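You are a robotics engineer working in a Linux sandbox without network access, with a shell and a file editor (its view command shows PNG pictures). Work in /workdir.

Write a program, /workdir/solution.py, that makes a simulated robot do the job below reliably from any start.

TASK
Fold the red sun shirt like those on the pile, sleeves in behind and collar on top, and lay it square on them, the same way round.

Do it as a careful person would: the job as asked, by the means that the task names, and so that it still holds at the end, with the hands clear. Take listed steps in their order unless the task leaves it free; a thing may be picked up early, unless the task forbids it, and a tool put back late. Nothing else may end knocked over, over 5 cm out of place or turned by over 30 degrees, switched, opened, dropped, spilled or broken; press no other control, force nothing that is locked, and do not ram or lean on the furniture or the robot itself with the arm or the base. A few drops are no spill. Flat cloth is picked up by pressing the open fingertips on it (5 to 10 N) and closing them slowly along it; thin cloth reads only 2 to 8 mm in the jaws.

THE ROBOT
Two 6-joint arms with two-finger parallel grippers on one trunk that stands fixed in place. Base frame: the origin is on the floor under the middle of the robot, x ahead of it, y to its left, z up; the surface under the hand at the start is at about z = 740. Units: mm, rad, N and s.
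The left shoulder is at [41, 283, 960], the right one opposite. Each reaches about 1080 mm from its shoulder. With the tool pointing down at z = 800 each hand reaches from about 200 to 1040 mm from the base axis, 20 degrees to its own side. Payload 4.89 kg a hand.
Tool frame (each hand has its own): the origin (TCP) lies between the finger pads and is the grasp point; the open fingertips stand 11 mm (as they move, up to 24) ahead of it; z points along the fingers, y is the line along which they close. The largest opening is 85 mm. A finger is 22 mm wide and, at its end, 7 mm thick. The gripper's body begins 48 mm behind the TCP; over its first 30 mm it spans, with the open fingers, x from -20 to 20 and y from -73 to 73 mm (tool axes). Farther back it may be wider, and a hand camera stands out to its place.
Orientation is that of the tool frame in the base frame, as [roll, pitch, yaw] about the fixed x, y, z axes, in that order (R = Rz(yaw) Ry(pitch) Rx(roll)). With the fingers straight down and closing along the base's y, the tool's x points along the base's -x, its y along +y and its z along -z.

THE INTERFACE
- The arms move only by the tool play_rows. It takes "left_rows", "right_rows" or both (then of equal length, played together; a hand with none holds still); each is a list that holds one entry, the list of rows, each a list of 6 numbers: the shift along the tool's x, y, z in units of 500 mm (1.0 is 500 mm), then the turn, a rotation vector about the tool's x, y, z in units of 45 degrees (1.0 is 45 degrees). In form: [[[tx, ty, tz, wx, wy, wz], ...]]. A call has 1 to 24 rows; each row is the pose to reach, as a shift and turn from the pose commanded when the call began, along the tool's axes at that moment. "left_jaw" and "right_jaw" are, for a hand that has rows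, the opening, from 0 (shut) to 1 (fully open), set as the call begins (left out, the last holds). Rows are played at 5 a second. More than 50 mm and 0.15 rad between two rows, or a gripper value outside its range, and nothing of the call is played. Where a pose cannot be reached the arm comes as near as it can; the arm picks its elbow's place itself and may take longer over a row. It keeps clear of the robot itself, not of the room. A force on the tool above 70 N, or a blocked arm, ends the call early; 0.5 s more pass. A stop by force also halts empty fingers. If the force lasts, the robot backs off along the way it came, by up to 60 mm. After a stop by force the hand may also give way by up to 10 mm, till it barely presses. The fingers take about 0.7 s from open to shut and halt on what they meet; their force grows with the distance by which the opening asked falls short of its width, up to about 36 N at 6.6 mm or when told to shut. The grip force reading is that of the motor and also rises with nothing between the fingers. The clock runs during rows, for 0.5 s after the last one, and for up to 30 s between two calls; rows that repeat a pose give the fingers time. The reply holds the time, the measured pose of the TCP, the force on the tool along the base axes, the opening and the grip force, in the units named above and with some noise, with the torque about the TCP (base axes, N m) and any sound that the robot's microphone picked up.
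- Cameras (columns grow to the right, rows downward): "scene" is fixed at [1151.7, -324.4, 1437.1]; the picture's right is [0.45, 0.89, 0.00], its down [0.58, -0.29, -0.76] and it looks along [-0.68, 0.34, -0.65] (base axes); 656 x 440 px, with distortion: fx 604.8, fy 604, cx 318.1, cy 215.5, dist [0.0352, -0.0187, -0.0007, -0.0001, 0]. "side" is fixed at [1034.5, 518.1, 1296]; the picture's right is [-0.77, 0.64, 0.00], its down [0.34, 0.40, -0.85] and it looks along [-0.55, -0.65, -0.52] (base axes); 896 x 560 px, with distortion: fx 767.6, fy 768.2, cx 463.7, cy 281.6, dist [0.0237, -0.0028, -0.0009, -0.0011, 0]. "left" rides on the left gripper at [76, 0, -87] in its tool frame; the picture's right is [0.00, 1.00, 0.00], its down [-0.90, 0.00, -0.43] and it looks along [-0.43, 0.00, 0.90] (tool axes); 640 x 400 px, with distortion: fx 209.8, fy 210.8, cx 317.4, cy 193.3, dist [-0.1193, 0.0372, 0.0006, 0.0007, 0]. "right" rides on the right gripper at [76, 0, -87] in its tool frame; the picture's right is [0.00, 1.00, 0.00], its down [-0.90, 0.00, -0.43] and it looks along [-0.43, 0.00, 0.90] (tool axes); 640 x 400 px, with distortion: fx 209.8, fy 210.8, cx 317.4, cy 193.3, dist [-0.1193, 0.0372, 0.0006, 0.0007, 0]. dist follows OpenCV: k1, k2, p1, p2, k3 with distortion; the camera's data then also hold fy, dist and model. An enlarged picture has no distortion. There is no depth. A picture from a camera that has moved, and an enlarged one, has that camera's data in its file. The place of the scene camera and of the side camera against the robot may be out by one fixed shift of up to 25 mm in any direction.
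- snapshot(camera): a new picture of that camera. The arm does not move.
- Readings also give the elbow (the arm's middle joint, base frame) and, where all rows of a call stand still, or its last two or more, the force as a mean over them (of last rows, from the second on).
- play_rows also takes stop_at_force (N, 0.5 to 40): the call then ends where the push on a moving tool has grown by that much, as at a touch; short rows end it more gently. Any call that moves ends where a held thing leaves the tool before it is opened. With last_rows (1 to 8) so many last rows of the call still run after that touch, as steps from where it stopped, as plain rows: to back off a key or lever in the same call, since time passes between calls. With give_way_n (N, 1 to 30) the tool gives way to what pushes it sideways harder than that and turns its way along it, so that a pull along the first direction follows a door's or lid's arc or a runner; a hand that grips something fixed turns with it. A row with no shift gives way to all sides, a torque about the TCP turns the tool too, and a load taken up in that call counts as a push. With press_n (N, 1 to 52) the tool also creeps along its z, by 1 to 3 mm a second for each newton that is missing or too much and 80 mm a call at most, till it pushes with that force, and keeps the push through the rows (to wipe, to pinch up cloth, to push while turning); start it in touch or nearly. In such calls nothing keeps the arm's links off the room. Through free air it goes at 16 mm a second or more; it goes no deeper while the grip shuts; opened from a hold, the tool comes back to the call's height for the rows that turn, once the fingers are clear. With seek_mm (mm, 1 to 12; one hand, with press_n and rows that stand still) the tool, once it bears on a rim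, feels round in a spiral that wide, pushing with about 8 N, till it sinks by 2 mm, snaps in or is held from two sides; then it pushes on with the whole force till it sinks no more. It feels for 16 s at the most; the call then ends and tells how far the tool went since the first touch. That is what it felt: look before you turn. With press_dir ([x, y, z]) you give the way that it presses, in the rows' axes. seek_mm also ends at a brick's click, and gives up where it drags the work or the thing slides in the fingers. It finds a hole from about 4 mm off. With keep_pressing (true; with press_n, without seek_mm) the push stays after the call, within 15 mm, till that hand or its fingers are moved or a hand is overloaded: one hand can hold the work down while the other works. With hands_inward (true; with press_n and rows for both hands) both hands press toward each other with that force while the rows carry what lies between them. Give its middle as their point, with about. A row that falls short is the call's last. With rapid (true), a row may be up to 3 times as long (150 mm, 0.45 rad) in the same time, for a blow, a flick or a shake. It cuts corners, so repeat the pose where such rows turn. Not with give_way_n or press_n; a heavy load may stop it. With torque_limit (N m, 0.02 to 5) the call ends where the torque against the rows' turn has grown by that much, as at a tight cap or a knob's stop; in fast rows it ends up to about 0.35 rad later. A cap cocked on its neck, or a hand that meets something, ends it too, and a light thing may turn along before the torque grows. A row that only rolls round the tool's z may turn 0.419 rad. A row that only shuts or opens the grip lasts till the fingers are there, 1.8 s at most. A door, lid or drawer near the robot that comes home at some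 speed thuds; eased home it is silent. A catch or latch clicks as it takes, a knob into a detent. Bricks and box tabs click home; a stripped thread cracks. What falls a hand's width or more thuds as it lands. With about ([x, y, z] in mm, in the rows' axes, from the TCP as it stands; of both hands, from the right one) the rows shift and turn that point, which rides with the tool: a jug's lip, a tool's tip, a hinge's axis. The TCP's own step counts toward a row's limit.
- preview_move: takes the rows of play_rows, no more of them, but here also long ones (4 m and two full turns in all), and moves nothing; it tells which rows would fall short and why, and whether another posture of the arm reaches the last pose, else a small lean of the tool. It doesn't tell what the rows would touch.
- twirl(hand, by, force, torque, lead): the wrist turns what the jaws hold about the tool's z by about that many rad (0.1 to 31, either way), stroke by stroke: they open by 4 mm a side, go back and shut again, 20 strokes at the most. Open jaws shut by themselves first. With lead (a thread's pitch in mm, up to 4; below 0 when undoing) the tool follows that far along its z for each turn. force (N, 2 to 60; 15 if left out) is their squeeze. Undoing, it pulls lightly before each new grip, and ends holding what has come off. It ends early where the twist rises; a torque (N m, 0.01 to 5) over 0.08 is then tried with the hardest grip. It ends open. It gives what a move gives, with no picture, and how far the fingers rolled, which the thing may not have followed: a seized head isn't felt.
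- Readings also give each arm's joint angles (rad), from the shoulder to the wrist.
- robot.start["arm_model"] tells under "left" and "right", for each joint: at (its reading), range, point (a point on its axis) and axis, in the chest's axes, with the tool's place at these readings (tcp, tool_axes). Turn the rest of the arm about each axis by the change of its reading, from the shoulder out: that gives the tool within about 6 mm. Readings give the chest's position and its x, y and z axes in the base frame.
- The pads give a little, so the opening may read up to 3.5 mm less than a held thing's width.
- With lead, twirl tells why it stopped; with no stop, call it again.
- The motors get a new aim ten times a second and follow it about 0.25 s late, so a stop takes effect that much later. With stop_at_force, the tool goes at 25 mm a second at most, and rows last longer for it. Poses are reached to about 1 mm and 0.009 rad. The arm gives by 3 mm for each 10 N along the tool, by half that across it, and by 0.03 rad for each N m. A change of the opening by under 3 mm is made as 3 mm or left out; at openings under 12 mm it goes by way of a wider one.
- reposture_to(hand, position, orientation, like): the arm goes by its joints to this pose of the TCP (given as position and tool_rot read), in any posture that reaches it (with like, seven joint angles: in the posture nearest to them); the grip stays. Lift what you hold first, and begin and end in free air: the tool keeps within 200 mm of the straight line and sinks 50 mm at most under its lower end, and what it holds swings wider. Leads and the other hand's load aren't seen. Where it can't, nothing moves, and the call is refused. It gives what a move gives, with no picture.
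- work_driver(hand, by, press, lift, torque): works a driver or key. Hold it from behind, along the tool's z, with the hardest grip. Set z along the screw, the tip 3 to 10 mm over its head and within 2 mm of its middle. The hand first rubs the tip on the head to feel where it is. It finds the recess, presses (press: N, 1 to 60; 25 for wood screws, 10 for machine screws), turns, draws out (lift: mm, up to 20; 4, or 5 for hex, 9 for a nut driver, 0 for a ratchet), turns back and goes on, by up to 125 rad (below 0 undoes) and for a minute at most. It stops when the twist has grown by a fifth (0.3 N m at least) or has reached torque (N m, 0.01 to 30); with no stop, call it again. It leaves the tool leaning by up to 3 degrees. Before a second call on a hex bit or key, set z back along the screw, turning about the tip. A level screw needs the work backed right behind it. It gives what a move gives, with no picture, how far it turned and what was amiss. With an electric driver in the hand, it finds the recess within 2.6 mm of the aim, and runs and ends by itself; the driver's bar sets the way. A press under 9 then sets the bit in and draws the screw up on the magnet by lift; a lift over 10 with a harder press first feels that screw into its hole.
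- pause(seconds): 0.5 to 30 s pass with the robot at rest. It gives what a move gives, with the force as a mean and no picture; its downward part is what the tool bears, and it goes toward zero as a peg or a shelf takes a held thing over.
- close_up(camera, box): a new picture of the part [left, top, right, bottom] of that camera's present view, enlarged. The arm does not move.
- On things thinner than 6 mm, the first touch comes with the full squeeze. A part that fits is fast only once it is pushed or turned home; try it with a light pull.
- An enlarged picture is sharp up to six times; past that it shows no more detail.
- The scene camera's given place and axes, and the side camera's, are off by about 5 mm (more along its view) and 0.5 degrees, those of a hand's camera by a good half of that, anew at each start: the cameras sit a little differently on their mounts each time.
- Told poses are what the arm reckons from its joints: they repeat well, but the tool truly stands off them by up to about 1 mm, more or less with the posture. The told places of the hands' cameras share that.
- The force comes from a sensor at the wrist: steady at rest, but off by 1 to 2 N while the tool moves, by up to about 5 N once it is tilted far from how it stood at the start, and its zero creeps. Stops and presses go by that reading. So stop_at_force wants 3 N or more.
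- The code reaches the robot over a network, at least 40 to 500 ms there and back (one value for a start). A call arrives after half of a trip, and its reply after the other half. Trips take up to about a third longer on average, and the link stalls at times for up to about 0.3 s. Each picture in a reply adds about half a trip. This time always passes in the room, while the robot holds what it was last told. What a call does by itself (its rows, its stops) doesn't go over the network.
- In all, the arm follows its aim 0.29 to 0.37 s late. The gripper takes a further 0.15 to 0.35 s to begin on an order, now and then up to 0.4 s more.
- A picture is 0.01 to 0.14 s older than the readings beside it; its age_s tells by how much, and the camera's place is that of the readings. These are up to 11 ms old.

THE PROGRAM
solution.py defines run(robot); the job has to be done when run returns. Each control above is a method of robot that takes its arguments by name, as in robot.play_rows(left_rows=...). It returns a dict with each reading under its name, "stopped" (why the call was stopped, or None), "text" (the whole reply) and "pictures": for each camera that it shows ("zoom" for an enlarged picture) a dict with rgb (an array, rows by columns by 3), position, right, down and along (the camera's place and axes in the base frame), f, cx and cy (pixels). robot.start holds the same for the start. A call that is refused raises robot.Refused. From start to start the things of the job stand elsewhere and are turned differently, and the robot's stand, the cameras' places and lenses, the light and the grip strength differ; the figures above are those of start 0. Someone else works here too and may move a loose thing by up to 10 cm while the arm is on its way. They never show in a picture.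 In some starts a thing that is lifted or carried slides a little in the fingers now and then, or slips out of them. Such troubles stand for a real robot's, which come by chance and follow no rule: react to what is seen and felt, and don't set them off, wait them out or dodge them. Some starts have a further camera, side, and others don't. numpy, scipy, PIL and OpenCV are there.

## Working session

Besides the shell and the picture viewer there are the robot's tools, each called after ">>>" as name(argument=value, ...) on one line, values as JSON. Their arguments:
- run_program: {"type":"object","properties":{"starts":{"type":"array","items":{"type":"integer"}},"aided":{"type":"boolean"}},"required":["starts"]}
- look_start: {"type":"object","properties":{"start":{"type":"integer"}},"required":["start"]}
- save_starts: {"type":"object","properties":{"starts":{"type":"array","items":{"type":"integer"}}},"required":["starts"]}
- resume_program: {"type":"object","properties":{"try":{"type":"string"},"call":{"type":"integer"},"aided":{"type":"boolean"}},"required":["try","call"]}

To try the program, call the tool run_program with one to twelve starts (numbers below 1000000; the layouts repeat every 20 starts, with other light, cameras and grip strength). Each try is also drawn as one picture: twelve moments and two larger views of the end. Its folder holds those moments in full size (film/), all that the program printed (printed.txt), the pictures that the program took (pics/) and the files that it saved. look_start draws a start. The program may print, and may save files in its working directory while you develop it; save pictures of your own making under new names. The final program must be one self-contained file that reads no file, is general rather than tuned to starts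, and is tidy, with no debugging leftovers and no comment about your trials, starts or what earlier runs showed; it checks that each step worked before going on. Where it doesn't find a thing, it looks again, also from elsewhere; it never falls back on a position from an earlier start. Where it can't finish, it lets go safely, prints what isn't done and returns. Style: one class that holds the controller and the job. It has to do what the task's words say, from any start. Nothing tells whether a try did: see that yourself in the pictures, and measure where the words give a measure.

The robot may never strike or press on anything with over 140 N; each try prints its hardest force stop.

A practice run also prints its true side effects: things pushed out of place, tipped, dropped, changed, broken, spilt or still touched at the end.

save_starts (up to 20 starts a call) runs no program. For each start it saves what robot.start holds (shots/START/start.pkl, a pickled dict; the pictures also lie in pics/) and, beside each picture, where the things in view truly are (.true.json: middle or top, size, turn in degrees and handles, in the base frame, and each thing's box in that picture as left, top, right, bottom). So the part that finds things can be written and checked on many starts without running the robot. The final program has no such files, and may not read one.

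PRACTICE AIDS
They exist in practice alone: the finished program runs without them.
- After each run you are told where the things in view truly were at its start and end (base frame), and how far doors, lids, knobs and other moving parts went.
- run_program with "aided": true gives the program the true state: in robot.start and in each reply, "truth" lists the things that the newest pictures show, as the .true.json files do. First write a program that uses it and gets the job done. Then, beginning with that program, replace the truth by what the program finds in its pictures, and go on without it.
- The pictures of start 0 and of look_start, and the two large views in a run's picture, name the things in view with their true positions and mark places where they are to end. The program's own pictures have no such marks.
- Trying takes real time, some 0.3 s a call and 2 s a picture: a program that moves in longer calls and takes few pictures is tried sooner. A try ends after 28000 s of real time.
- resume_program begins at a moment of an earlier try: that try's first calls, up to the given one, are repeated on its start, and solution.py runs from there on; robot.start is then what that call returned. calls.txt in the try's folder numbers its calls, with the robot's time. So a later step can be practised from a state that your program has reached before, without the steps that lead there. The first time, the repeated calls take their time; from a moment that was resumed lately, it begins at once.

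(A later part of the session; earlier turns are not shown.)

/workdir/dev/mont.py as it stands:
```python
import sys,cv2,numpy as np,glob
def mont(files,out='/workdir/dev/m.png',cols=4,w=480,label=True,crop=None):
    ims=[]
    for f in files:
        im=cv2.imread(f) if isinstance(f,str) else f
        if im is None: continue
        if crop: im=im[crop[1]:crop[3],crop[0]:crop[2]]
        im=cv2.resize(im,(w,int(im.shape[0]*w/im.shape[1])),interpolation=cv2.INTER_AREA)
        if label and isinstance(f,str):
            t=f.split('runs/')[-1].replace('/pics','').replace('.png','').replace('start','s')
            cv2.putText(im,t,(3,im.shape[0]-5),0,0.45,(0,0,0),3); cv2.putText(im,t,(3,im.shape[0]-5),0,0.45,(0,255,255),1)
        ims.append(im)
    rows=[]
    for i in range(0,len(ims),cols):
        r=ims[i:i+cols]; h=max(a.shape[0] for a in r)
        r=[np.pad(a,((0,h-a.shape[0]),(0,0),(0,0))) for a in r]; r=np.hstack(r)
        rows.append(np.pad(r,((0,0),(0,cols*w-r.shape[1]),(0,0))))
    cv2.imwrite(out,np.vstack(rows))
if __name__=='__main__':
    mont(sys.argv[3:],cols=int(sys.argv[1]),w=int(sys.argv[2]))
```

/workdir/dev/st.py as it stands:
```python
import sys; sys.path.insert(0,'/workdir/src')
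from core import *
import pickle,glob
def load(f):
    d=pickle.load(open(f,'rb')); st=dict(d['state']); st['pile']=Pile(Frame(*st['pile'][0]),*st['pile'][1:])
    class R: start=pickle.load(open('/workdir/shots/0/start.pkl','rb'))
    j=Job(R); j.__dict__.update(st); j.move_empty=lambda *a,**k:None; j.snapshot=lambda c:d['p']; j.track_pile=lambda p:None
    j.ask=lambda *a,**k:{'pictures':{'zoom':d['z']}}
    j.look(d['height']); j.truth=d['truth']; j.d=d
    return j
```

```bash
cd /workdir; sed -n 331,641p src/c_job.py; cat src/z_dev.py build.sh
```

```text
            self.track_pile(picture)
            outlines = [seen_at(picture, self.pile.corners, level, height) for level in (0, self.pile.height)]
            free = ~morph(hull_mask(np.concatenate(outlines)), cv2.MORPH_DILATE, 24)
            view = plan_view(picture, height)
            parts = blobs(cloth_mask(view) & free, 9000)
            if not parts:
                continue
            pixels = project(picture, [at(point, height) for point in outline(parts[0])])
            size = picture['rgb'].shape[1::-1]
            box = [*np.clip(pixels.min(0) - 16, 0, size), *np.clip(pixels.max(0) + 16, 0, size)]
            zoom = plan_view(self.ask('close_up', camera='left', box=[int(b) for b in box])['pictures']['zoom'], height)
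            sharp = morph(zoom.sum(2) > 0, cv2.MORPH_ERODE, 3)
            view[sharp] = zoom[sharp]
            self.sight = make_sight(view, (blobs(cloth_mask(view) & free, 9000) or parts)[0])
            return
        raise Trouble('the shirt is not in sight')

    # ----- spreading the shirt out -----

    def lay_strip(self, hand):
        """Lifts the shirt that one hand holds and draws it out over the table."""
        y = max(-50, self.pile_left() + 90)
        if hand == 'left':
            path = [((830, (self.spot(hand)[1] + 100) / 2), 400), ((830, y + 20), 560), ((830, y), 520),
                    ((830, y + 380), 110), ((830, min(y + 520, self.left_edge - 80)), 18)]
        else:
            path = [((820, self.spot(hand)[1]), 480), ((820, y + 20), 480), ((800, y + 230), 30)]
        path.insert(0, (self.spot(hand), max(60, self.height(hand) + 20)))
        self.carry([hand], *([{hand: (at(xy, height), yaw if k else self.yaw(hand))} for k, (xy, height) in enumerate(path)]
                             for yaw in (self.yaw(hand), 0)))
        self.release([hand])
        self.laid = 'strip'

    def lay_by_one(self, target):
        """Picks the shirt up near a point and lays it out as a strip; tells whether a hand could reach."""
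        for hand in HANDS:
            spot = self.nearest_usable(hand, target)
            if spot is not None:
                grips, strain = self.grips({hand: spot}, 90, 90)
                if strain < FORBIDDEN:
                    self.pinch(grips, [hand], top=30)
                    self.lay_strip(hand)
                    return True
        return False

    @staticmethod
    def pair(yaws, middle, height, angle, half, lean=None):
        """A stop for two hands that hold the shirt between them and face that way."""
        stop = {}
        for hand, side in zip(HANDS, (1, -1)):
            yaw = yaws[hand] + angle
            stop[hand] = (at(middle + side * half * towards(angle + 90), height),
                          yaw if lean is None else attitude(yaw, lean * towards(angle)))
        return stop

    def hang(self, left, right):
        """Lifts the shirt by two points and pulls it taut: the hands' yaws and half their span, or None."""
        spots = {hand: self.nearest_usable(hand, target) for hand, target in zip(HANDS, (left, right))}
        if any(spot is None for spot in spots.values()):
            return None
        middle, half = (spots['left'] + spots['right']) / 2, distance(*spots.values()) / 2
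        angle = wrap(bearing(spots['left'] - spots['right']) - 90)
        grips, strain = self.grips(spots, angle + 90, 90, -angle)
        yaws = {hand: yaw_and_lean(grips[hand][1])[0] - angle for hand in HANDS}
        aloft = np.array([self.near_edge + 160, max(95, self.pile_left() + 50 + half)])
        stops = [self.pair(yaws, middle + 25 * unit(aloft - middle), 80, angle, 0.97 * half),
                 self.pair(yaws, aloft + [15, -25], 300, 0.55 * angle, 0.95 * half),
                 self.pair(yaws, aloft, HANGING, -5, 0.95 * half)]
        if max(strain, self.route(stops, grips)[1]) >= FORBIDDEN:
            return None
        self.pinch(grips, HANDS, top=15)
        self.carry(HANDS, stops)
        spans = np.linspace(0.95 * half, max(275, half), 8)[1:]
        self.play([{hand: (tip, self.pose[hand][1]) for hand, (tip, _) in self.pair(yaws, aloft, HANGING, -5, span).items()}
                   for span in spans], stop_at_force=3)
        if not all(self.holds(hand) for hand in HANDS):
            raise Trouble('the cloth slipped from the fingers')
        return yaws, distance(self.spot('left'), self.spot('right')) / 2 - 6

    def lay_toward_robot(self, yaws, half, margin):
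        """Touches the hanging shirt down far off and draws it flat, till the hands are so far from the table's edge."""
        lane = max(70, self.pile_left() + max(240, half + 50))
        skew = (lane - 70) / 12 * (half < 180)
        end = np.array([self.near_edge + margin + 1.8 * skew, lane + 25 + 7 * skew])
        ways = []
        for far in range(1085, 940, -15):
            ways.append([self.pair(yaws, np.array([900, lane + 10]), HANGING - 5, -5 - skew, half),
                         self.pair(yaws, np.array([far, lane]), 440, -5 - skew, half),
                         self.pair(yaws, np.array([far, lane]), 395, -5 - skew, half),
                         self.pair(yaws, end + [107, -5 - 2 * skew], 70, -3 - skew, half, 45),
                         self.pair(yaws, end + [42, -skew], 25, -1 - skew, half, 40),
                         self.pair(yaws, end, 14, -skew, half, 40)])
        self.carry(HANDS, *ways, step=48)
        self.release(HANDS)

    def lay_sideways(self, yaws, half):
        """Lays the hanging shirt across the table, so that the hands can swap their holds."""
        x, first, last = self.near_edge + 225, min(430, self.left_edge - 150), max(-30, self.pile_left() + 70)
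        path = ((x, 200, HANGING), (x, first, 445), (x, first - 10, 395), (x - 20, last + 100, 70), (x - 25, last, 15))
        self.carry(HANDS, [self.pair(yaws, np.array(xy), height, -90, half) for *xy, height in path], step=48)
        self.release(HANDS)

    def lay_by_two(self, spots):
        """Stretches the shirt between two points and lays it down; tells whether the hands could reach."""
        hold = self.hang(*sorted(spots, key=lambda spot: -spot[1]))
        if hold:
            self.lay_toward_robot(*hold, 43)
            self.laid = 'pair'
        return bool(hold)

    def lay_by_hem(self, facing, front_up):
        """Lays the shirt out by its hem with its back up, or sideways where the hands must swap first."""
        corners = [corner(self.sight.points, facing + off) for off in (45, -45)][::1 if front_up else -1]
        if abs(wrap(bearing(corners[0] - corners[1]) - 90)) < 115 and (hold := self.hang(*corners)):
            self.lay_toward_robot(*hold, 13)
            self.laid = 'hem'
        elif hold := self.hang(*corners[::-1]):
            self.lay_sideways(*hold)
            self.laid = 'turn'
        return bool(hold)

    def likely_ends(self, laid, sleeves):
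        """Two points to stretch the shirt between, its sleeves where they can be told; or None."""
        points, sure = self.sight.points, [sleeve for sleeve in sleeves if sleeve.score > 0.35]
        if len(sure) == 2:
            return [sleeve.spot for sleeve in sure]
        for spot in self.held if laid else []:
            if sure and (distance(spot, sure[0].other) < 160 or laid == 'strip' and distance(spot, sure[0].spot) > 300):
                return [spot, sure[0].spot]
        if laid == 'strip':
            return [self.held[0], corner(points, bearing(points.mean(0) - self.held[0]))]
        if laid == 'hem':
            return [corner(points, 60), corner(points, -60)]
        return None

    def open_up(self, flatness):
        """Makes the move that brings the shirt nearest to lying flat, by what shows and how it was last laid."""
        laid, self.laid = self.laid, None
        if laid in HEM_FACES and (laid != 'hem' or flatness > 0.3 or self.chance.random() < 0.3):
            score, facing = find_hem(self.sight, HEM_FACES[laid])
            # Laid by its sleeves, the shirt has its top turned over, so the sun then tells nothing.
            front_up = self.sight.letters or self.sight.sun and laid != 'pair'
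            if score > (0.5 if laid == 'pair' else 0.15) and self.lay_by_hem(facing, front_up):
                return
        sleeves = find_sleeves(self.sight)
        ends = self.likely_ends(laid, sleeves)
        if ends and distance(*ends) > 150 and self.lay_by_two(ends):
            return
        odds = [(sleeve.score * self.chance.uniform(0.5, 1), sleeve.spot) for sleeve in sleeves]
        guesses = [spot for score, spot in sorted(odds, key=lambda odd: -odd[0]) if score > 0.08]
        guesses += [corner(self.sight.points, angle) for angle in self.angles]
        self.angles = self.angles[1:] + self.angles[:1]
        if not any(self.lay_by_one(guess) for guess in guesses):
            raise Trouble('the shirt is out of reach')

    def spread(self):
        """Works on the shirt till it lies flat with its back up, and gives its frame."""
        while self.rounds < ROUNDS:
            self.rounds += 1
            self.look()
            frame, flatness = fit_flat(self.sight)
            if not self.sight.sun and flatness > max(0.5, 0.82 - 0.006 * self.rounds):
                self.laid = None
                return frame
            self.open_up(flatness)
        raise Trouble('it could not be spread out')

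    # ----- folding -----

    def fold_over(self, moves, closing, leeway, arc, landing):
        """Takes cloth through a low arc for each (spot, target) of moves, with one hand each."""
        plans = []
        for hands in (HANDS, HANDS[::-1]):
            paths = dict(zip(hands, moves))
            grips, strain = self.grips({hand: path[0] for hand, path in paths.items()}, closing, leeway)
            stops = [{hand: (at(grips[hand][0][:2] + (target - spot) * (1 - np.cos(turn)) / 2,
                                10 + (landing - 10) * turn / np.pi + arc * distance(spot, target) / 2 * np.sin(turn)),
                             yaw_and_lean(grips[hand][1])[0]) for hand, (spot, target) in paths.items()}
                     for turn in np.radians([25, 50, 75, 100, 125, 150, 177])]
            plans.append((max(strain, self.route(stops, grips)[1]), grips, stops, list(paths)))
        strain, grips, stops, hands = min(plans, key=lambda plan: plan[0])
        if strain >= FORBIDDEN:
            raise Trouble('a fold is out of reach')
        self.pinch(grips, hands, top=landing)
        self.carry(hands, stops, step=25)
        self.release(hands)

    def refit(self, frame, folded):
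        """Looks at the shirt, of which these sides are folded in, and gives its frame anew."""
        self.look(8)
        lines = [(COLLAR, 7)]
        for side in (1, -1):
            crease = line((-60, self.pile.half_width), (-380, self.pile.half_width))
            lines += [(points * [1, side], slack) for points, slack in
                      ([(crease, 25)] if side in folded else [(SHOULDER, 8), (SIDE, 14)])]
        frame, fits = fit_outlines(self.sight, frame, lines, 20, 6)
        if fits[0] < 0.4:
            raise Trouble('the collar no longer lies flat')
        return frame

    def fold_side(self, frame, side, creases):
        """Folds a side in by its sleeve and its hem, with the crease so far from the middle at those two."""
        uv = local(frame, np.concatenate([self.usable(hand) for hand in HANDS])) * [1, side]
        moves = []
        for part, angle, crease, bend in zip((uv[:, 0] > -235, uv[:, 0] <= -235), (70, 120), creases, (34, 10)):
            u, v = corner(uv[part], angle)
            moves.append(place(frame, [(u, side * v), (u, side * (2 * crease + bend - v))]))
        self.fold_over(moves, frame.angle + 90, 10, 0.55, 15)

    def turn_cuff_in(self, frame, side):
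        """Turns in a cuff that has fallen back over the crease, if one shows as a step in the outline."""
        levels = np.arange(-35, -160, -4)
        reach = profile(self.sight, frame, side, levels)
        first = np.argmax(reach[4:] - reach[:-4])
        crease, cuff = reach[first], reach[first + 4:first + 9].max()
        if reach[first + 4] - crease < 7:
            return False
        spot = levels[first] - 24, side * max(crease + 13, cuff - 8)
        self.fold_over([place(frame, [spot, (-115, -side * 5)])], frame.angle, 0, 0.6, 22)
        return True

    def fold_sides(self, frame):
        """Folds both sides in with their sleeves; gives the shirt's frame."""
        wanted = self.pile.half_width - np.array([4, 12])
        creases, folded = wanted, []
        for side in (-1, 1):
            self.fold_side(frame, side, creases)
            folded.append(side)
            frame = self.refit(frame, folded)
            if self.turn_cuff_in(frame, side):
                frame = self.refit(frame, folded)
            made = profile(self.sight, frame, side, range(-40, -400, -20))
            if np.abs(made[:10] - self.pile.half_width).max() > 22 or made.max() > self.pile.half_width + 22:
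                raise Trouble('a side did not fold in straight')
            creases = wanted + 0.6 * (wanted - [np.median(made[:7]), made[-1]]).clip(-12, 12)
        return frame

    def fold_hem(self, frame):
        """Folds the hem up to the shoulders; gives the frame of the packet, at the middle of that fold."""
        left, right = (profile(self.sight, frame, side, (-50, -80, -110, -360, -380, -400)) for side in (1, -1))
        upper, lower = ((left - right) / 2).reshape(2, 3).mean(1)
        uv = local(frame, self.usable('left'))
        moves = []
        for v in (60, -60):
            u = uv[np.abs(uv[:, 1] - lower - v) < 8, 0].min(initial=0) + 12
            moves.append(place(frame, [(u, lower + v), (2 * (COLLAR_U - self.pile.length) - u - 37, upper + v)]))
        self.fold_over(moves, frame.angle, 30, 0.6, 25)
        self.look(14)
        angle = min(frame.angle + np.arange(-10, 10.1, 0.5),
                    key=lambda a: np.ptp(np.percentile(self.sight.points @ towards(a + 90), [3, 97])))
        frame = Frame(frame.origin, angle)
        u, v = local(frame, self.sight.points).T
        middle = np.percentile(v, [3, 97]).mean()
        fold = u[np.abs(v - middle) < 40].min()
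        self.size = u.max() - fold, np.ptp(v), middle
        if abs(u.max() - fold - self.pile.length) > 30 or abs(np.ptp(v) - 2 * self.pile.half_width) > 40:
            raise Trouble('the packet is not the size of the pile')
        return Frame(place(frame, (fold, middle)), angle)

    # ----- stacking -----

    def drape(self, fold, tilt):
        """Lays the hanging packet on the pile, from the collar back to the frame of its fold."""
        def stop(along, height, lean, aside):
            yaw = fold.angle - 90
            return {'right': (at(place(fold, (along, 0)), self.pile.height + height),
                              attitude(yaw, lean * towards(fold.angle) + aside * towards(yaw)))}

        ways = [[{'right': (at((900, -100), 300), 0)}, stop(230, 248, high, aside), stop(260, 188, high, aside),
                 stop(150, 98, 45, aside), stop(60, 38, low, aside), stop(18, 14, low, aside)]
                for aside in (tilt, 0) for high in (35, 50) for low in (55, 45)]
        stops = next((way for way in ways if self.route(way)[1] < FORBIDDEN), ways[-1])
        self.carry(['right'], stops[:2], step=35)
        self.carry(['right'], stops[2:], step=22)
        self.stay(['right'], {'right': 36})
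        self.travel([stop(-50, 38, 45, 0), stop(-50, 130, 30, 0)], step=22, anyhow=True)

    def stack(self, packet):
        """Lifts the packet by its fold, turns it over and lays it on the pile."""
        yaw, spot = packet.angle + 90, place(packet, (14, 0))
        tilts = np.arange(0, 31, 5)
        ways = attitude(yaw, 20 * towards(packet.angle) + tilts[:, None] * towards(yaw))
        best = np.argmin(0.2 * tilts ** 2 + sum(posture(self.arms['right'], at(spot, h), ways)[0] for h in (4, 40)))
        self.pinch({'left': ASIDE['left'], 'right': (at(spot, 4), ways[best])}, ['right'], 42, 25)
        self.carry(['right'], [{'right': (at(place(packet, (along, 0)), height), yaw)}
                               for along, height in ((40, 90), (100, 200), (80, 300))], step=30)
        sun = self.pile.sun
        self.drape(Frame(place(sun, (COLLAR_U - SUN_U - self.pile.length, 0)), sun.angle), tilts[best])
        self.result = self.view_stack(sun.origin)

    def work(self):
        self.survey()
        while True:
            try:
                self.stack(self.fold_hem(self.fold_sides(self.spread())))
                return
            except Trouble:
                self.let_go()
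                if self.rounds >= ROUNDS:
                    raise

    def run(self):
        try:
            self.work()
        except Trouble as trouble:
            print('Not done: the shirt does not lie folded on the pile, because %s.' % trouble)
        self.move_empty(ASIDE)


def run(robot):
    Job(robot).run()


# ===== development wrapper =====
import sys, time, pickle, os, traceback
RESUME = None
TROUBLES = 0
ROUNDS = 12


def _r(x):
    return np.round(np.asarray(x, float)).astype(int).tolist()


class Dev(Job):
    n = 0
    calls = 0

    def ask(s, control, **a):
        s.calls += 1
        r = Job.ask(s, control, **a)
        if control == 'snapshot':
            s.wide = r['pictures'][a['camera']]
        if control == 'close_up':
            s.zoom = r['pictures']['zoom']
        for t in r.get('truth') or []:
            if 'own_corners' in t:
                s.truth = t
        return r

    def play(s, rows, jaws=None, **how):
        t = time.time(); ok = Job.play(s, rows, jaws, **dict(how)); r = s.reply
        print('    play', s.calls, len(rows), {k: v for k, v in how.items() if k != 'press_dir'} or '', 't', r['time'],
              *['%s %s yaw%.0f lean%.0f e%.0f w%s' % (h[0].upper(), _r(s.measured(h)[0] - [0, 0, 740]), s.yaw(h), np.hypot(*yaw_and_lean(s.pose[h][1])[1]),
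                                              np.linalg.norm(s.measured(h)[0] - rows[-1][h][0]), r[h + '_width']) for h in rows[0]],
              (r['stopped'] or '')[:70] if 'stop_at_force' not in how else '', 'real %.0f' % (time.time() - t))
        for l in r['text'].split('\n'):
            if 'reach' in l or 'sound' in l or 'heard' in l:
                print('   !', l[:200])
        return ok

    def picture(s, view, name, marks=()):
        im = np.ascontiguousarray(view[:400, :840][::-1, ::-1, ::-1].astype('u1'))
        px = lambda p: (int((600 - p[1]) / CELL), int((1160 - p[0]) / CELL))
        for p, c in marks:
            cv2.circle(im, px(p), 4, c, 1)
        s.n += 1
        cv2.imwrite('%02d_%s.png' % (s.n, name), im)

    def look(s, height=6.0):
        Job.look(s, height)
        g = s.sight; marks = []
        t = getattr(s, 'truth', None)
        if t:
            marks = list(zip([*t['own_corners'], t['neck']], [(0, 255, 0)] * 2 + [(255, 0, 0)] * 2 + [(255, 255, 255)]))
        name = str(s.laid) if height == 6 else 'fold'
        s.picture(g.view[:, 280:][:, :560].repeat(1, 0) if 0 else g.view, name, marks)
        state = {k: getattr(s, k) for k in ('near_edge', 'left_edge', 'laid', 'held')}
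        state['pile'] = (tuple(s.pile.sun), *s.pile[1:])
        pickle.dump(dict(p=s.wide, z=s.zoom, height=height, state=state, truth=t, calls=s.calls), open('st%02d.pkl' % s.n, 'wb'))
        if height == 6:
            fr, flat = fit_flat(g)
            print('LOOK', s.n, 'call', s.calls, 't', s.reply['time'], s.laid, 'sun' * int(g.sun) + '/' + 'letters' * int(g.letters), 'flat %.2f' % flat, _r(fr.origin), round(fr.angle),
                  'sleeves', [('%.2f' % a, _r(b)) for a, b, c in find_sleeves(g)],
                  'hem %.2f %.0f' % find_hem(g, HEM_FACES[s.laid]) if s.laid in HEM_FACES else '')
        else:
            print('LOOK', s.n, 'call', s.calls, 't', s.reply['time'], 'fold')
        if t:
            print('  truth', [_r(c[:2]) for c in t['own_corners']], _r(t['neck']), t['lies_open'])

    def view_stack(s, near):
        r = Job.view_stack(s, near)
        print('STACK', r and (_r(r[0].origin), round(r[0].angle, 1), r[1]))
        s.picture(plan_view(s.wide, r[1] if r else 60), 'stack')
        if r and r[1] > 52:
            s.shot('top', at(r[0].origin + 35 * towards(r[0].angle), 70), 150, 'right')
        return r

    def shot(s, name, centre, half=170, cam='side'):
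        p = s.robot.snapshot(camera=cam)['pictures'][cam]; s.calls += 2
        c = np.asarray(centre, float); px = project(p, c); r = p['f'] * half / np.linalg.norm(c - p['position'])
        H, W = p['rgb'].shape[:2]
        box = [int(np.clip(v, 0, m)) for v, m in zip((px[0] - r * 1.4, px[1] - r, px[0] + r * 1.4, px[1] + r), (W, H, W, H))]
        z = s.robot.close_up(camera=cam, box=box)['pictures']['zoom']
        s.k = getattr(s, 'k', 0) + 1
        cv2.imwrite('s%02d_%s.png' % (s.k, name), z['rgb'][..., ::-1])

    def let_go(s):
        print('TROUBLE', sys.exc_info()[1])
        Job.let_go(s)
        s.troubles = getattr(s, 'troubles', 0) + 1
        if s.troubles > TROUBLES:
            s.rounds = ROUNDS


def _traced(name):
    def call(s, *a, **k):
        show = lambda x: (round(float(x), 1) if np.ndim(x) == 0 else _r(x)) if isinstance(x, (np.ndarray, float, np.floating)) else \
            [show(y) for y in x] if isinstance(x, (list, tuple)) else '..' if isinstance(x, dict) else x
        print('  >', name, show(list(a)))
        r = getattr(Job, name)(s, *a, **k)
        if r is not None and r is not True:
            print('  <', name, show(r))
        return r
    return call


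for _name in 'measure_pile feel_height lay_by_one lay_by_two lay_by_hem hang fold_over fold_side turn_cuff_in fold_sides fold_hem stack'.split():
    setattr(Dev, _name, _traced(_name))


def run(robot):
    sys.stdout = open('log.txt', 'w', buffering=1)
    try:
        if RESUME:
            robot.start.setdefault('arm_model', pickle.load(open('/workdir/shots/0/start.pkl', 'rb'))['arm_model'])
        job = Dev(robot)
        if RESUME:
            state = pickle.load(open(RESUME, 'rb'))['state']
            state['pile'] = Pile(Frame(*state['pile'][0]), *state['pile'][1:])
            job.__dict__.update(state); job.survey = lambda: None
        job.run()
        if 'side' in pickle.load(open('/workdir/shots/0/start.pkl', 'rb'))['pictures']:
            try:
                job.shot('end', at(job.pile.corners.mean(0), 60), 120)
            except Exception as e:
                print('no side', e)
        print('TRUTH', getattr(job, 'truth', None))
        print('END t', job.reply['time'], 'size', getattr(job, 'size', None), 'edges', job.near_edge, job.left_edge)
    except Exception:
        print(traceback.format_exc())
cd /workdir/src
cat a_head.py b_vision.py c_job.py > core.py
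if [ "$1" = dev ]; then cat core.py z_dev.py > ../solution.py; else cp core.py ../solution.py; fi
if [ -n "$2" ]; then sed -i "s#^RESUME = None#RESUME = '/workdir/runs/$2'#" ../solution.py; fi
python3 -m py_compile ../solution.py && wc -l ../solution.py
```

```bash
cd /workdir; ls runs | tail -30; ls runs/028_start8 runs/028_start8/film; cat dev/exp_e.py; cat runs/028_start8/log.txt | tail -70; cat dev/crop.py dev/ends.py dev/cat.py
```

```text
020_start12
020_start13
020_start14
020_start16
020_start19
020_start2
020_start4
020_start6
020_start8
020_start9
021_start0
021_start14
022_start0
022_start1
022_start12
022_start13
022_start14
022_start16
022_start19
022_start2
022_start4
022_start6
022_start8
022_start9
023_start8
024_start8
025_start8
026_start8
027_start8
028_start8
runs/028_start8:
01_hem.png
02_fold.png
03_fold.png
04_fold.png
05_stack.png
calls.txt
film
film.png
log.txt
pics
printed.txt
s01_hang.png
s02_hang.png
s03_top.png
s04_end.png
solution.py
st01.pkl
st02.pkl
st03.pkl
st04.pkl

runs/028_start8/film:
00_179s.png
01_190s.png
02_201s.png
03_215s.png
04_229s.png
05_242s.png
06_255s.png
07_272s.png
08_288s.png
09_288s.png
10_306s.png
11_317s.png

Dev.turn_cuff_in = lambda *a: False
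def _drape(s, fold, tilt):
    s.shot('hang', s.pose['right'][0] - [0, 0, 110], 150, 'scene')
    s.shot('hang', s.pose['right'][0] - [0, 0, 110], 150, 'side')
    Job.drape(s, fold, tilt)
Dev.drape = _drape
    play 1 1  t 181.3 L [800, 200, 430] yaw-0 lean8 e0 w85.1 R [760, -330, 251] yaw0 lean0 e1 w85.1  real 1
LOOK 1 call 3 t 181.3 hem / flat 0.87 [1055, 148] -5 sleeves [('0.09', [637, 43]), ('0.06', [664, 310])] hem 1.00 -186
  truth [[620, 37], [664, 311], [956, 305], [929, -11]] [1053, 148, 742] 0.92
  > fold_sides [[[1055, 148], -4.8]]
  > fold_side [[[1055, 148], -4.8], -1, [89, 81]]
  > fold_over [[[[968, -29], [981, 125]], [[647, 36], [657, 154]]], 85.2, 10, 0.6, 15]
    play 4 12  t 186.6 L [976, -30, 85] yaw-15 lean30 e0 w25.8 R [652, 37, 85] yaw5 lean10 e0 w25.8  real 3
    play 5 2  t 188.0 L [977, -30, 29] yaw-15 lean30 e1 w25.8 R [652, 37, 29] yaw5 lean10 e1 w25.8  real 1
    play 6 3 {'stop_at_force': 4} t 190.2 L [977, -31, 8] yaw-15 lean30 e12 w25.8  real 8
    play 7 2 {'press_n': 6} t 192.9 L [978, -30, 8] yaw-15 lean30 e0 w3.0  real 11
    play 8 3 {'stop_at_force': 4} t 195.2 R [652, 37, 5] yaw5 lean10 e9 w25.8  real 9
    play 9 2 {'press_n': 6} t 197.6 R [652, 37, 5] yaw5 lean10 e0 w2.7  real 10
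    play 10 12  t 201.2 L [989, 123, 17] yaw-15 lean21 e1 w3.0 R [662, 155, 14] yaw5 lean0 e2 w2.3  real 17
    play 11 2  t 203.3 L [989, 123, 17] yaw-15 lean21 e1 w36.1 R [662, 155, 14] yaw5 lean0 e0 w36.5  real 9
    play 12 2  t 204.7 L [989, 123, 87] yaw-15 lean21 e1 w36.1 R [662, 155, 87] yaw5 lean0 e1 w36.5  real 5
    play 13 12  t 208.5 L [798, 200, 430] yaw0 lean8 e2 w85.1 R [760, -330, 250] yaw0 lean0 e0 w85.1  real 4
LOOK 2 call 15 t 208.5 fold
  truth [[633, 166], [665, 307], [955, 305], [951, 107]] [1051, 140, 742] 0.69
  > fold_side [[[1051, 146], -5.1], 1, [89, 82]]
  > fold_over [[[[1003, 325], [991, 190]], [[657, 308], [650, 230]]], 84.9, 10, 0.6, 15]
    play 16 16  t 214.7 L [1012, 324, 86] yaw-5 lean25 e2 w25.5 R [664, 309, 84] yaw5 lean15 e1 w26.2  real 4
    play 17 2  t 216.2 L [1011, 324, 29] yaw-5 lean25 e1 w25.5 R [665, 309, 29] yaw5 lean15 e1 w26.2  real 3
    play 18 3 {'stop_at_force': 4} t 218.5 L [1012, 324, 7] yaw-5 lean25 e11 w25.5  real 8
    play 19 2 {'press_n': 6} t 221.0 L [1011, 324, 7] yaw-5 lean25 e0 w1.9  real 11
    play 20 3 {'stop_at_force': 4} t 223.3 R [665, 309, 4] yaw5 lean15 e8 w26.2  real 11
    play 21 2 {'press_n': 6} t 225.6 R [665, 309, 4] yaw5 lean15 e0 w3.4  real 10
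    play 22 11  t 229.0 L [998, 190, 16] yaw-5 lean15 e1 w1.9 R [657, 230, 13] yaw5 lean5 e3 w3.4  real 17
    play 23 2  t 231.1 L [998, 190, 16] yaw-5 lean15 e1 w36.1 R [657, 231, 13] yaw5 lean5 e0 w36.5  real 9
    play 24 2  t 232.7 L [997, 190, 86] yaw-5 lean21 e2 w36.1 R [656, 231, 86] yaw5 lean2 e1 w36.5  real 6
    play 25 14  t 236.6 L [798, 201, 429] yaw-0 lean8 e3 w85.1 R [758, -330, 250] yaw0 lean0 e2 w85.1  real 3
LOOK 3 call 27 t 236.6 fold
  truth [[634, 167], [658, 230], [977, 251], [953, 114]] [1052, 150, 742] 0.53
  < fold_sides [[1051, 156], -4.5]
  > fold_hem [[[1051, 156], -4.5]]
  > fold_over [[[[646, 244], [998, 225]], [[646, 124], [979, 106]]], -4.5, 30, 0.6, 25]
    play 28 12  t 242.2 L [650, 239, 94] yaw-84 lean10 e3 w25.5 R [649, 127, 94] yaw76 lean5 e2 w25.8  real 3
    play 29 2  t 243.7 L [647, 239, 39] yaw-84 lean10 e1 w25.5 R [647, 126, 39] yaw76 lean5 e0 w25.8  real 1
    play 30 3 {'stop_at_force': 4} t 246.4 L [648, 240, 6] yaw-84 lean10 e10 w25.5  real 7
    play 31 2 {'press_n': 6} t 252.6 L [648, 239, 6] yaw-84 lean10 e1 w2.7  real 31
    play 32 3 {'stop_at_force': 4} t 255.3 R [647, 126, 5] yaw76 lean5 e9 w25.8  real 16
    play 33 2 {'press_n': 6} t 259.2 R [648, 126, 5] yaw76 lean5 e0 w3.4  real 24
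    play 34 22  t 264.9 L [998, 218, 34] yaw-84 lean15 e5 w2.3 R [979, 107, 27] yaw76 lean50 e3 w3.4  real 50
    play 35 2  t 267.0 L [998, 218, 35] yaw-84 lean15 e0 w36.5 R [980, 107, 28] yaw76 lean50 e1 w36.9  real 12
    play 36 2  t 268.4 L [997, 218, 104] yaw-84 lean15 e1 w36.5 R [979, 107, 102] yaw76 lean50 e2 w36.5  real 8
    play 37 12  t 271.8 L [795, 202, 427] yaw-0 lean9 e6 w85.1 R [758, -328, 253] yaw-0 lean0 e4 w85.1  real 6
LOOK 4 call 39 t 271.8 fold
  truth [[1011, 154], [993, 210], [973, 250], [949, 120]] [1045, 150, 742] 0.29
  < fold_hem [[819, 187], -8.0]
  > stack [[[819, 187], -8.0]]
    play 40 14  t 277.3 L [700, 421, 361] yaw0 lean0 e1 w85.1 R [835, 184, 92] yaw82 lean22 e3 w42.2  real 3
    play 41 2  t 278.8 R [833, 185, 40] yaw82 lean22 e1 w42.2  real 1
    play 42 3 {'stop_at_force': 4} t 281.4 R [833, 185, 10] yaw82 lean22 e14 w42.2  real 8
    play 43 2 {'press_n': 6} t 284.4 R [834, 185, 6] yaw82 lean22 e4 w4.2  real 16
    play 44 13  t 288.1 R [898, 177, 296] yaw82 lean50 e4 w3.4  real 21
    play 49 22  t 296.0 R [916, -200, 292] yaw-62 lean36 e3 w3.4  real 28
    play 50 21  t 301.3 R [731, -299, 57] yaw-62 lean56 e1 w3.4  real 35
    play 51 2  t 303.3 R [731, -299, 58] yaw-62 lean56 e2 w36.9  real 11
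    play 52 10  t 306.4 R [671, -331, 172] yaw-62 lean30 e1 w36.9  real 7
    play 53 10  t 309.4 R [824, -328, 268] yaw-0 lean4 e2 w85.1  real 3
    play 55 4  t 311.9 R [825, -219, 270] yaw-0 lean1 e1 w85.1  real 2
STACK ([810, -261], 12.1, np.float64(68.0))
    play 59 4  t 315.6 L [700, 420, 361] yaw-0 lean0 e1 w85.1 R [760, -330, 251] yaw-0 lean0 e1 w85.1  real 2
TRUTH {'name': 'red sun shirt', 'centre': [837.0, -237.0, 795.0], 'corners': [[878.0, -109.0, 754.0], [709.0, -263.0, 796.0], [804.0, -352.0, 794.0], [959.0, -294.0, 752.0]], 'top_z': 827.0, 'own_corners': [[905.0, -182.0, 789.0], [891.0, -233.0, 785.0], [961.0, -279.0, 749.0], [845.0, -134.0, 741.0]], 'lies_open': 0.3, 'neck': [908.0, -201.0, 778.0]}
END t 315.6 size (np.float64(236.53847789934625), np.float64(204.143429523738), np.float64(-1.7589078288189626)) edges 628.25 578.25
import sys; sys.path.insert(0,'/workdir/dev')
from st import *
from mont import mont
# crop.py u0 u1 v0 v1 mmpp cols  files...  (frame from fit_flat of the first state named before ':')
u0,u1,v0,v1,s,cols=map(float,sys.argv[1:7]); ims=[]
for a in sys.argv[7:]:
    run,ns=a.split(':'); ns=ns.split(',')
    j=load('/workdir/runs/%s/st%02d.pkl'%(run,int(ns[0].strip('-')))); fr,fl=fit_flat(j.sight)
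    for n in ns:
        if n.endswith('-'): continue
        d=pickle.load(open('/workdir/runs/%s/st%02d.pkl'%(run,int(n)),'rb'))
        uu,vv=np.meshgrid(np.arange(u1,u0,-s),np.arange(v1,v0,-s),indexing='ij'); xy=place(fr,np.stack([uu,vv],-1))
        px=project(d['z'],np.concatenate([xy,np.full(xy.shape[:2]+(1,),740+d['height'])],-1)).astype('f4')
        im=np.ascontiguousarray(cv2.remap(d['z']['rgb'],px[...,0],px[...,1],cv2.INTER_CUBIC)[...,::-1])
        if d['truth']:
            for c in d['truth']['own_corners']:
                u,v=local(fr,np.array(c[:2])); q=(int((v1-v)/s),int((u1-u)/s)); cv2.circle(im,q,4,(255,0,0),1); cv2.putText(im,'%d'%(c[2]-740),(q[0]+5,q[1]),0,.4,(255,255,255),1)
        cv2.putText(im,run+' '+n,(3,14),0,.5,(0,255,255),1); ims.append(im)
mont(ims,cols=int(cols),w=ims[0].shape[1])
import sys; sys.path.insert(0,'/workdir/src')
from core import *
import glob,json,re,ast
from geo import load
from mont import mont
run=sys.argv[1]; ims=[]
for d in sorted(glob.glob(f'/workdir/runs/{run}_start*'),key=lambda d:int(d.split('start')[1])):
    log=open(d+'/log.txt').read(); k=d.split('start')[1]
    st=re.findall(r'STACK \((\[.*?\]), (.*?), np.float64\((.*?)\)',log)
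    if '> stack' not in log: continue
    sun=Frame(np.array(json.loads(st[0][0]),float),float(st[0][1])); h=float(st[-1][2])
    fs=sorted(glob.glob(d+'/pics/*right.png'))[-2:]
    P=[{k:(np.array(v) if isinstance(v,list) else v) for k,v in load(f).items()} for f in fs]
    uu,vv=np.meshgrid(np.arange(200,-120,-.8),np.arange(150,-150,-.8),indexing='ij'); xy=place(sun,np.stack([uu,vv],-1))
    px=project(P[1],np.concatenate([xy,np.full(xy.shape[:2]+(1,),740+h-10)],-1)).astype('f4')
    im=np.ascontiguousarray(cv2.remap(P[1]['rgb'],px[...,0],px[...,1],cv2.INTER_CUBIC)[...,::-1])
    q=lambda u,v:(int((150-v)/.8),int((200-u)/.8))
    cv2.rectangle(im,q(155,93),q(-74,-96),(0,255,0),1); cv2.drawMarker(im,q(0,0),(255,0,0),0,8)
    cv2.putText(im,k+' h%.0f'%(h-float(st[0][2])),(3,14),0,.5,(0,255,255),1); ims.append(im)
mont(ims,cols=int(sys.argv[2]) if len(sys.argv)>2 else 5,w=int(sys.argv[3]) if len(sys.argv)>3 else 375)
import sys,cv2,numpy as np
# cat.py height files... : side by side
H=int(sys.argv[1]); ims=[cv2.imread(f) for f in sys.argv[2:]]
ims=[cv2.resize(i,(int(i.shape[1]*H/i.shape[0]),H),interpolation=cv2.INTER_AREA) for i in ims]
rows=[[]]
for i in ims:
    if sum(j.shape[1] for j in rows[-1])+i.shape[1]>2000 and rows[-1]: rows.append([])
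    rows[-1].append(i)
rows=[np.hstack(r) for r in rows]; W=max(r.shape[1] for r in rows)
cv2.imwrite('/workdir/dev/m.png',np.vstack([np.pad(r,((0,2),(0,W-r.shape[1]),(0,0))) for r in rows]))
```

```bash
cd /workdir; python3 dev/cat.py 450 runs/028_start8/s01_hang.png runs/028_start8/s02_hang.png runs/028_start8/s03_top.png runs/028_start8/04_fold.png runs/028_start8/03_fold.png; cp dev/m.png dev/m1.png; cd dev; python3 ends.py 022
```

```text
(no output)
```

View /workdir/dev/m1.png

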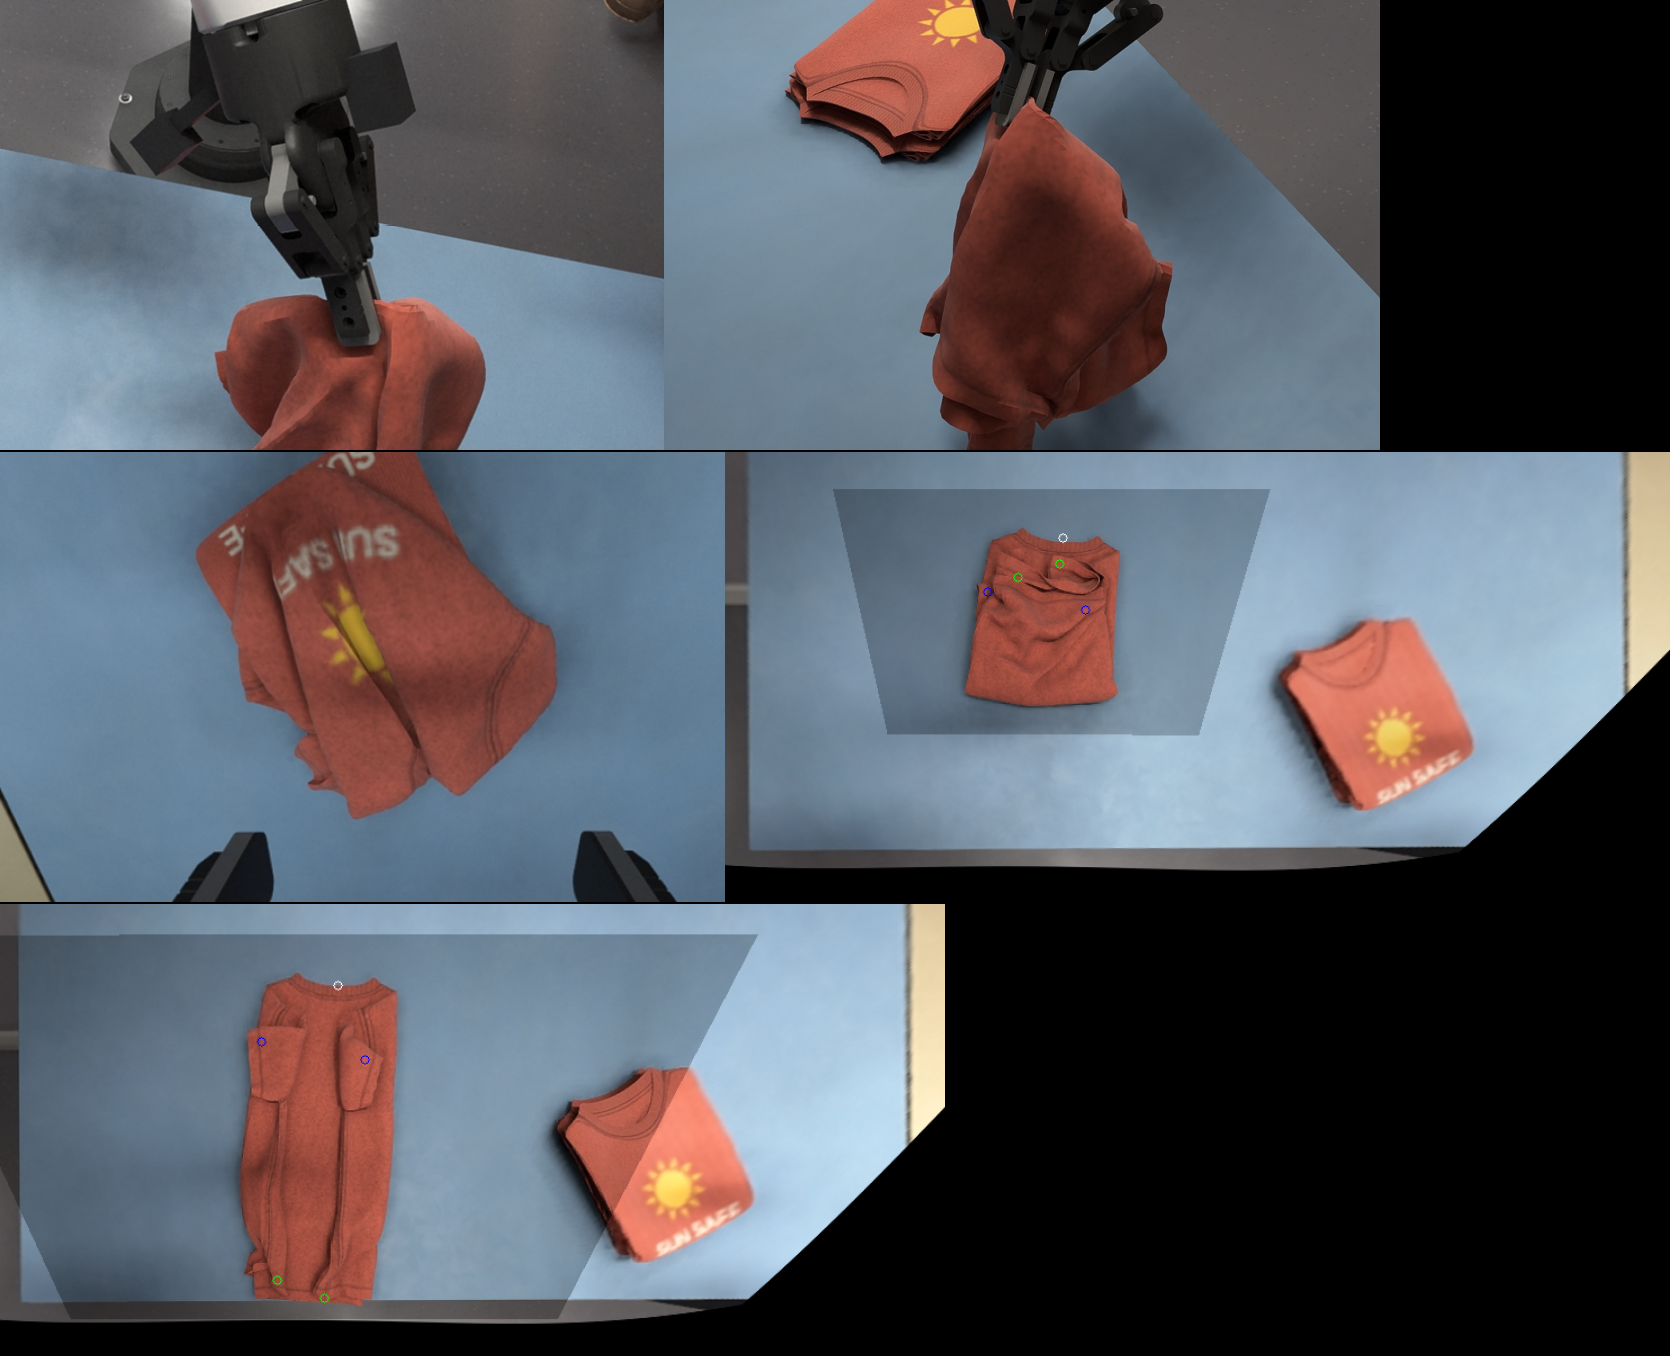

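View /workdir/dev/m.png

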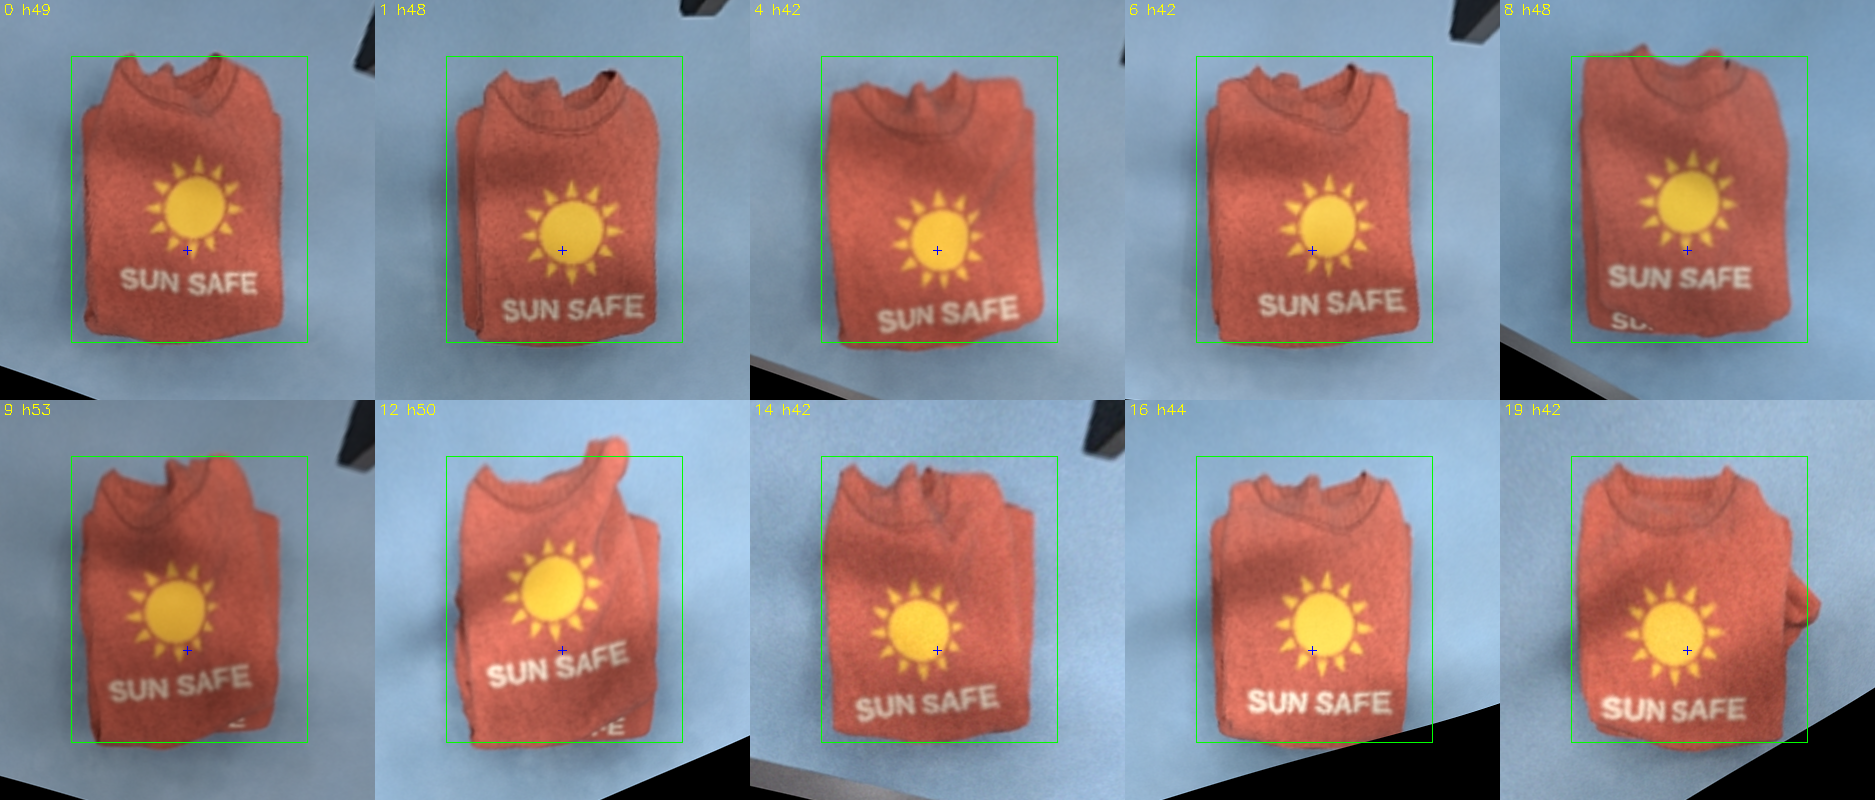

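```bash
cd /workdir; bash build.sh; ls shots | head -50 | tr '\n' ' '; cat shots/0/pics/000_right.true.json 2>/dev/null | head -80; ls shots/0 shots/0/pics; cat dev/dry.py
```

```text
1055 ../solution.py
0 1 10 100 101 102 103 104 105 106 107 108 109 11 110 111 112 113 114 115 116 117 118 119 12 13 14 15 16 17 18 19 2 3 4 5 6 7 8 9 {"time_s": 0.0, "things": [{"name": "red sun shirt", "centre": [822.0, 9.0, 766.0], "corners": [[856.0, 119.0, 748.0], [711.0, 44.0, 745.0], [760.0, -70.0, 771.0], [921.0, -82.0, 748.0]], "top_z": 813.0, "own_corners": [[840.0, 1.0, 741.0], [806.0, 60.0, 741.0], [784.0, 96.0, 745.0], [888.0, -64.0, 741.0]], "lies_open": 0.24, "neck": [822.0, 124.0, 741.0], "box": [404, 150, 518, 248]}, {"name": "folded sun shirt", "centre": [832.0, -353.0, 771.0], "size": [189.0, 229.0, 21.0], "yaw": -72.0, "tilt": 0, "foot_top_z": [761.0, 782.0], "box": [215, 153, 336, 263]}, {"name": "folded sun shirt", "centre": [845.0, -353.0, 750.0], "size": [189.0, 229.0, 21.0], "yaw": -74.0, "tilt": 0, "foot_top_z": [738.0, 762.0]}]}shots/0:
pics
start.pkl

shots/0/pics:
000_left.json
000_left.png
000_left.true.json
000_right.json
000_right.png
000_right.true.json
000_scene.json
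000_scene.png
000_scene.true.json
000_side.json
000_side.png
000_side.true.json
import sys; sys.path.insert(0,'/workdir/src')
from core import *
import pickle,json,time
def poly(frame,pts):
    m=np.zeros(GRID.shape[:2],np.uint8); cv2.fillPoly(m,[cells(place(frame,pts))[:,::-1].astype(np.int32)],1); return m>0
def shirt(frame,l=True,r=True,hem=-425):
    half=lambda out:[(13,53),(3,64),(-31,135),(-115,248),(-185,193),(-165,158),(hem,158)] if out else [(13,53),(3,64),(-11,94),(hem,94)]
    return poly(frame,[(0,0)]+half(l)+[(u,-v) for u,v in half(r)[::-1]])
class F(Job):
    def __init__(s,k):
        class R: start=pickle.load(open('/workdir/shots/0/start.pkl','rb'))
        Job.__init__(s,R); s.near_edge,s.left_edge=627,575; s.worst=0; s.rows=0; s.pose=dict(HOME)
        import glob
        T=[x for f in glob.glob(f'/workdir/shots/{k}/pics/*.true.json') for x in json.load(open(f))['things'] if 'folded' in x['name'] and x['centre'][2]>765]
        if not T: T=[dict(centre={2:[870,-308],13:[908,-232],17:[908,-263]}[k],yaw={2:-31,13:17,17:-16}[k]-90)]
        c=Frame(np.array(T[0]['centre'][:2],float),T[0]['yaw']+90); sun=Frame(place(c,(-42,0)),c.angle)
        s.pile=Pile(sun,42,94.5,229,place(c,[(a,b) for a in(-114,114) for b in (-94,94)])); s.reply=dict(s.reply); s.log=[]
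    def play(s,rows,jaws=None,**how):
        if how.get('stop_at_force')==3: rows=[r for r in rows if distance(r['left'][0],r['right'][0])<s.taut] or [s.pose]
        for h in rows[-1]: s.pose[h]=rows[-1][h]; s.reply[h+'_width']=3
        s.rows+=len(rows); s.log.append(rows); return True
    def travel(s,*ways,anyhow=False,**k):
        w=[s.route(x)[1] for x in ways[:1]]
        if w[0]>=FORBIDDEN:
            w=[s.route(x)[1]<FORBIDDEN for x in ways]; print('  alt',sys._getframe(2).f_code.co_name,w.index(True) if any(w) else 'NONE',end='')
        Job.travel(s,*ways,anyhow=True,**k)
    def see(s,m): s.move_empty(HOME); s.sight=Sight(None,m,GRID[m],None,None,s.front)
    def view_stack(s,near):
        for side in (-55,55): s.move_empty({'right':(at(near+[45,side],270),0)})
if __name__=='__main__':
  for k in map(int,sys.argv[1:]):
    j=F(k); t=time.time(); print(k,'left',round(j.pile_left()),end=' '); j.front=False
    j.view_stack(j.pile.sun.origin)
    j.see(poly(Frame(np.array([822,9]),0),[(-100,-90),(-100,90),(100,90),(100,-90)])); print(j.lay_by_one(np.array([900,-70])),end='')
    j.see(poly(Frame(np.array([830,210]),0),[(-80,-260),(-80,260),(80,260),(80,-260)])); j.taut=480; print(j.lay_by_two([np.array([830,460]),np.array([850,-40])]),end='')
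    lane=(j.held[0][1]+j.held[1][1])/2
    j.see(shirt(Frame(np.array([650,lane]),180),hem=-350)); j.taut=300; print(j.lay_by_hem(0),j.laid,end='')
    j.see(shirt(Frame(np.array([850,j.held[0][1]+400]),90))); print(j.lay_by_hem(-90),j.laid,end='')
    a=bearing(j.held[0]-j.held[1])-90; fr=Frame((j.held[0]+j.held[1])/2+410*towards(a),a); print(np.round(j.held).tolist(),end='')
    for side,m in((-1,shirt(fr)),(1,shirt(fr,r=False))):
        j.see(m); print(j.fold_over(j.overhangs(fr,side),fr.angle+90,10,.8,13),end='')
    j.see(shirt(fr,False,False)); j.look=lambda h:j.see(shirt(fr,False,False,-216))
    j.stack(j.fold_hem(fr)); j.move_empty(ASIDE); print(' rows',j.rows,'cpu %.0f'%(time.time()-t))
```

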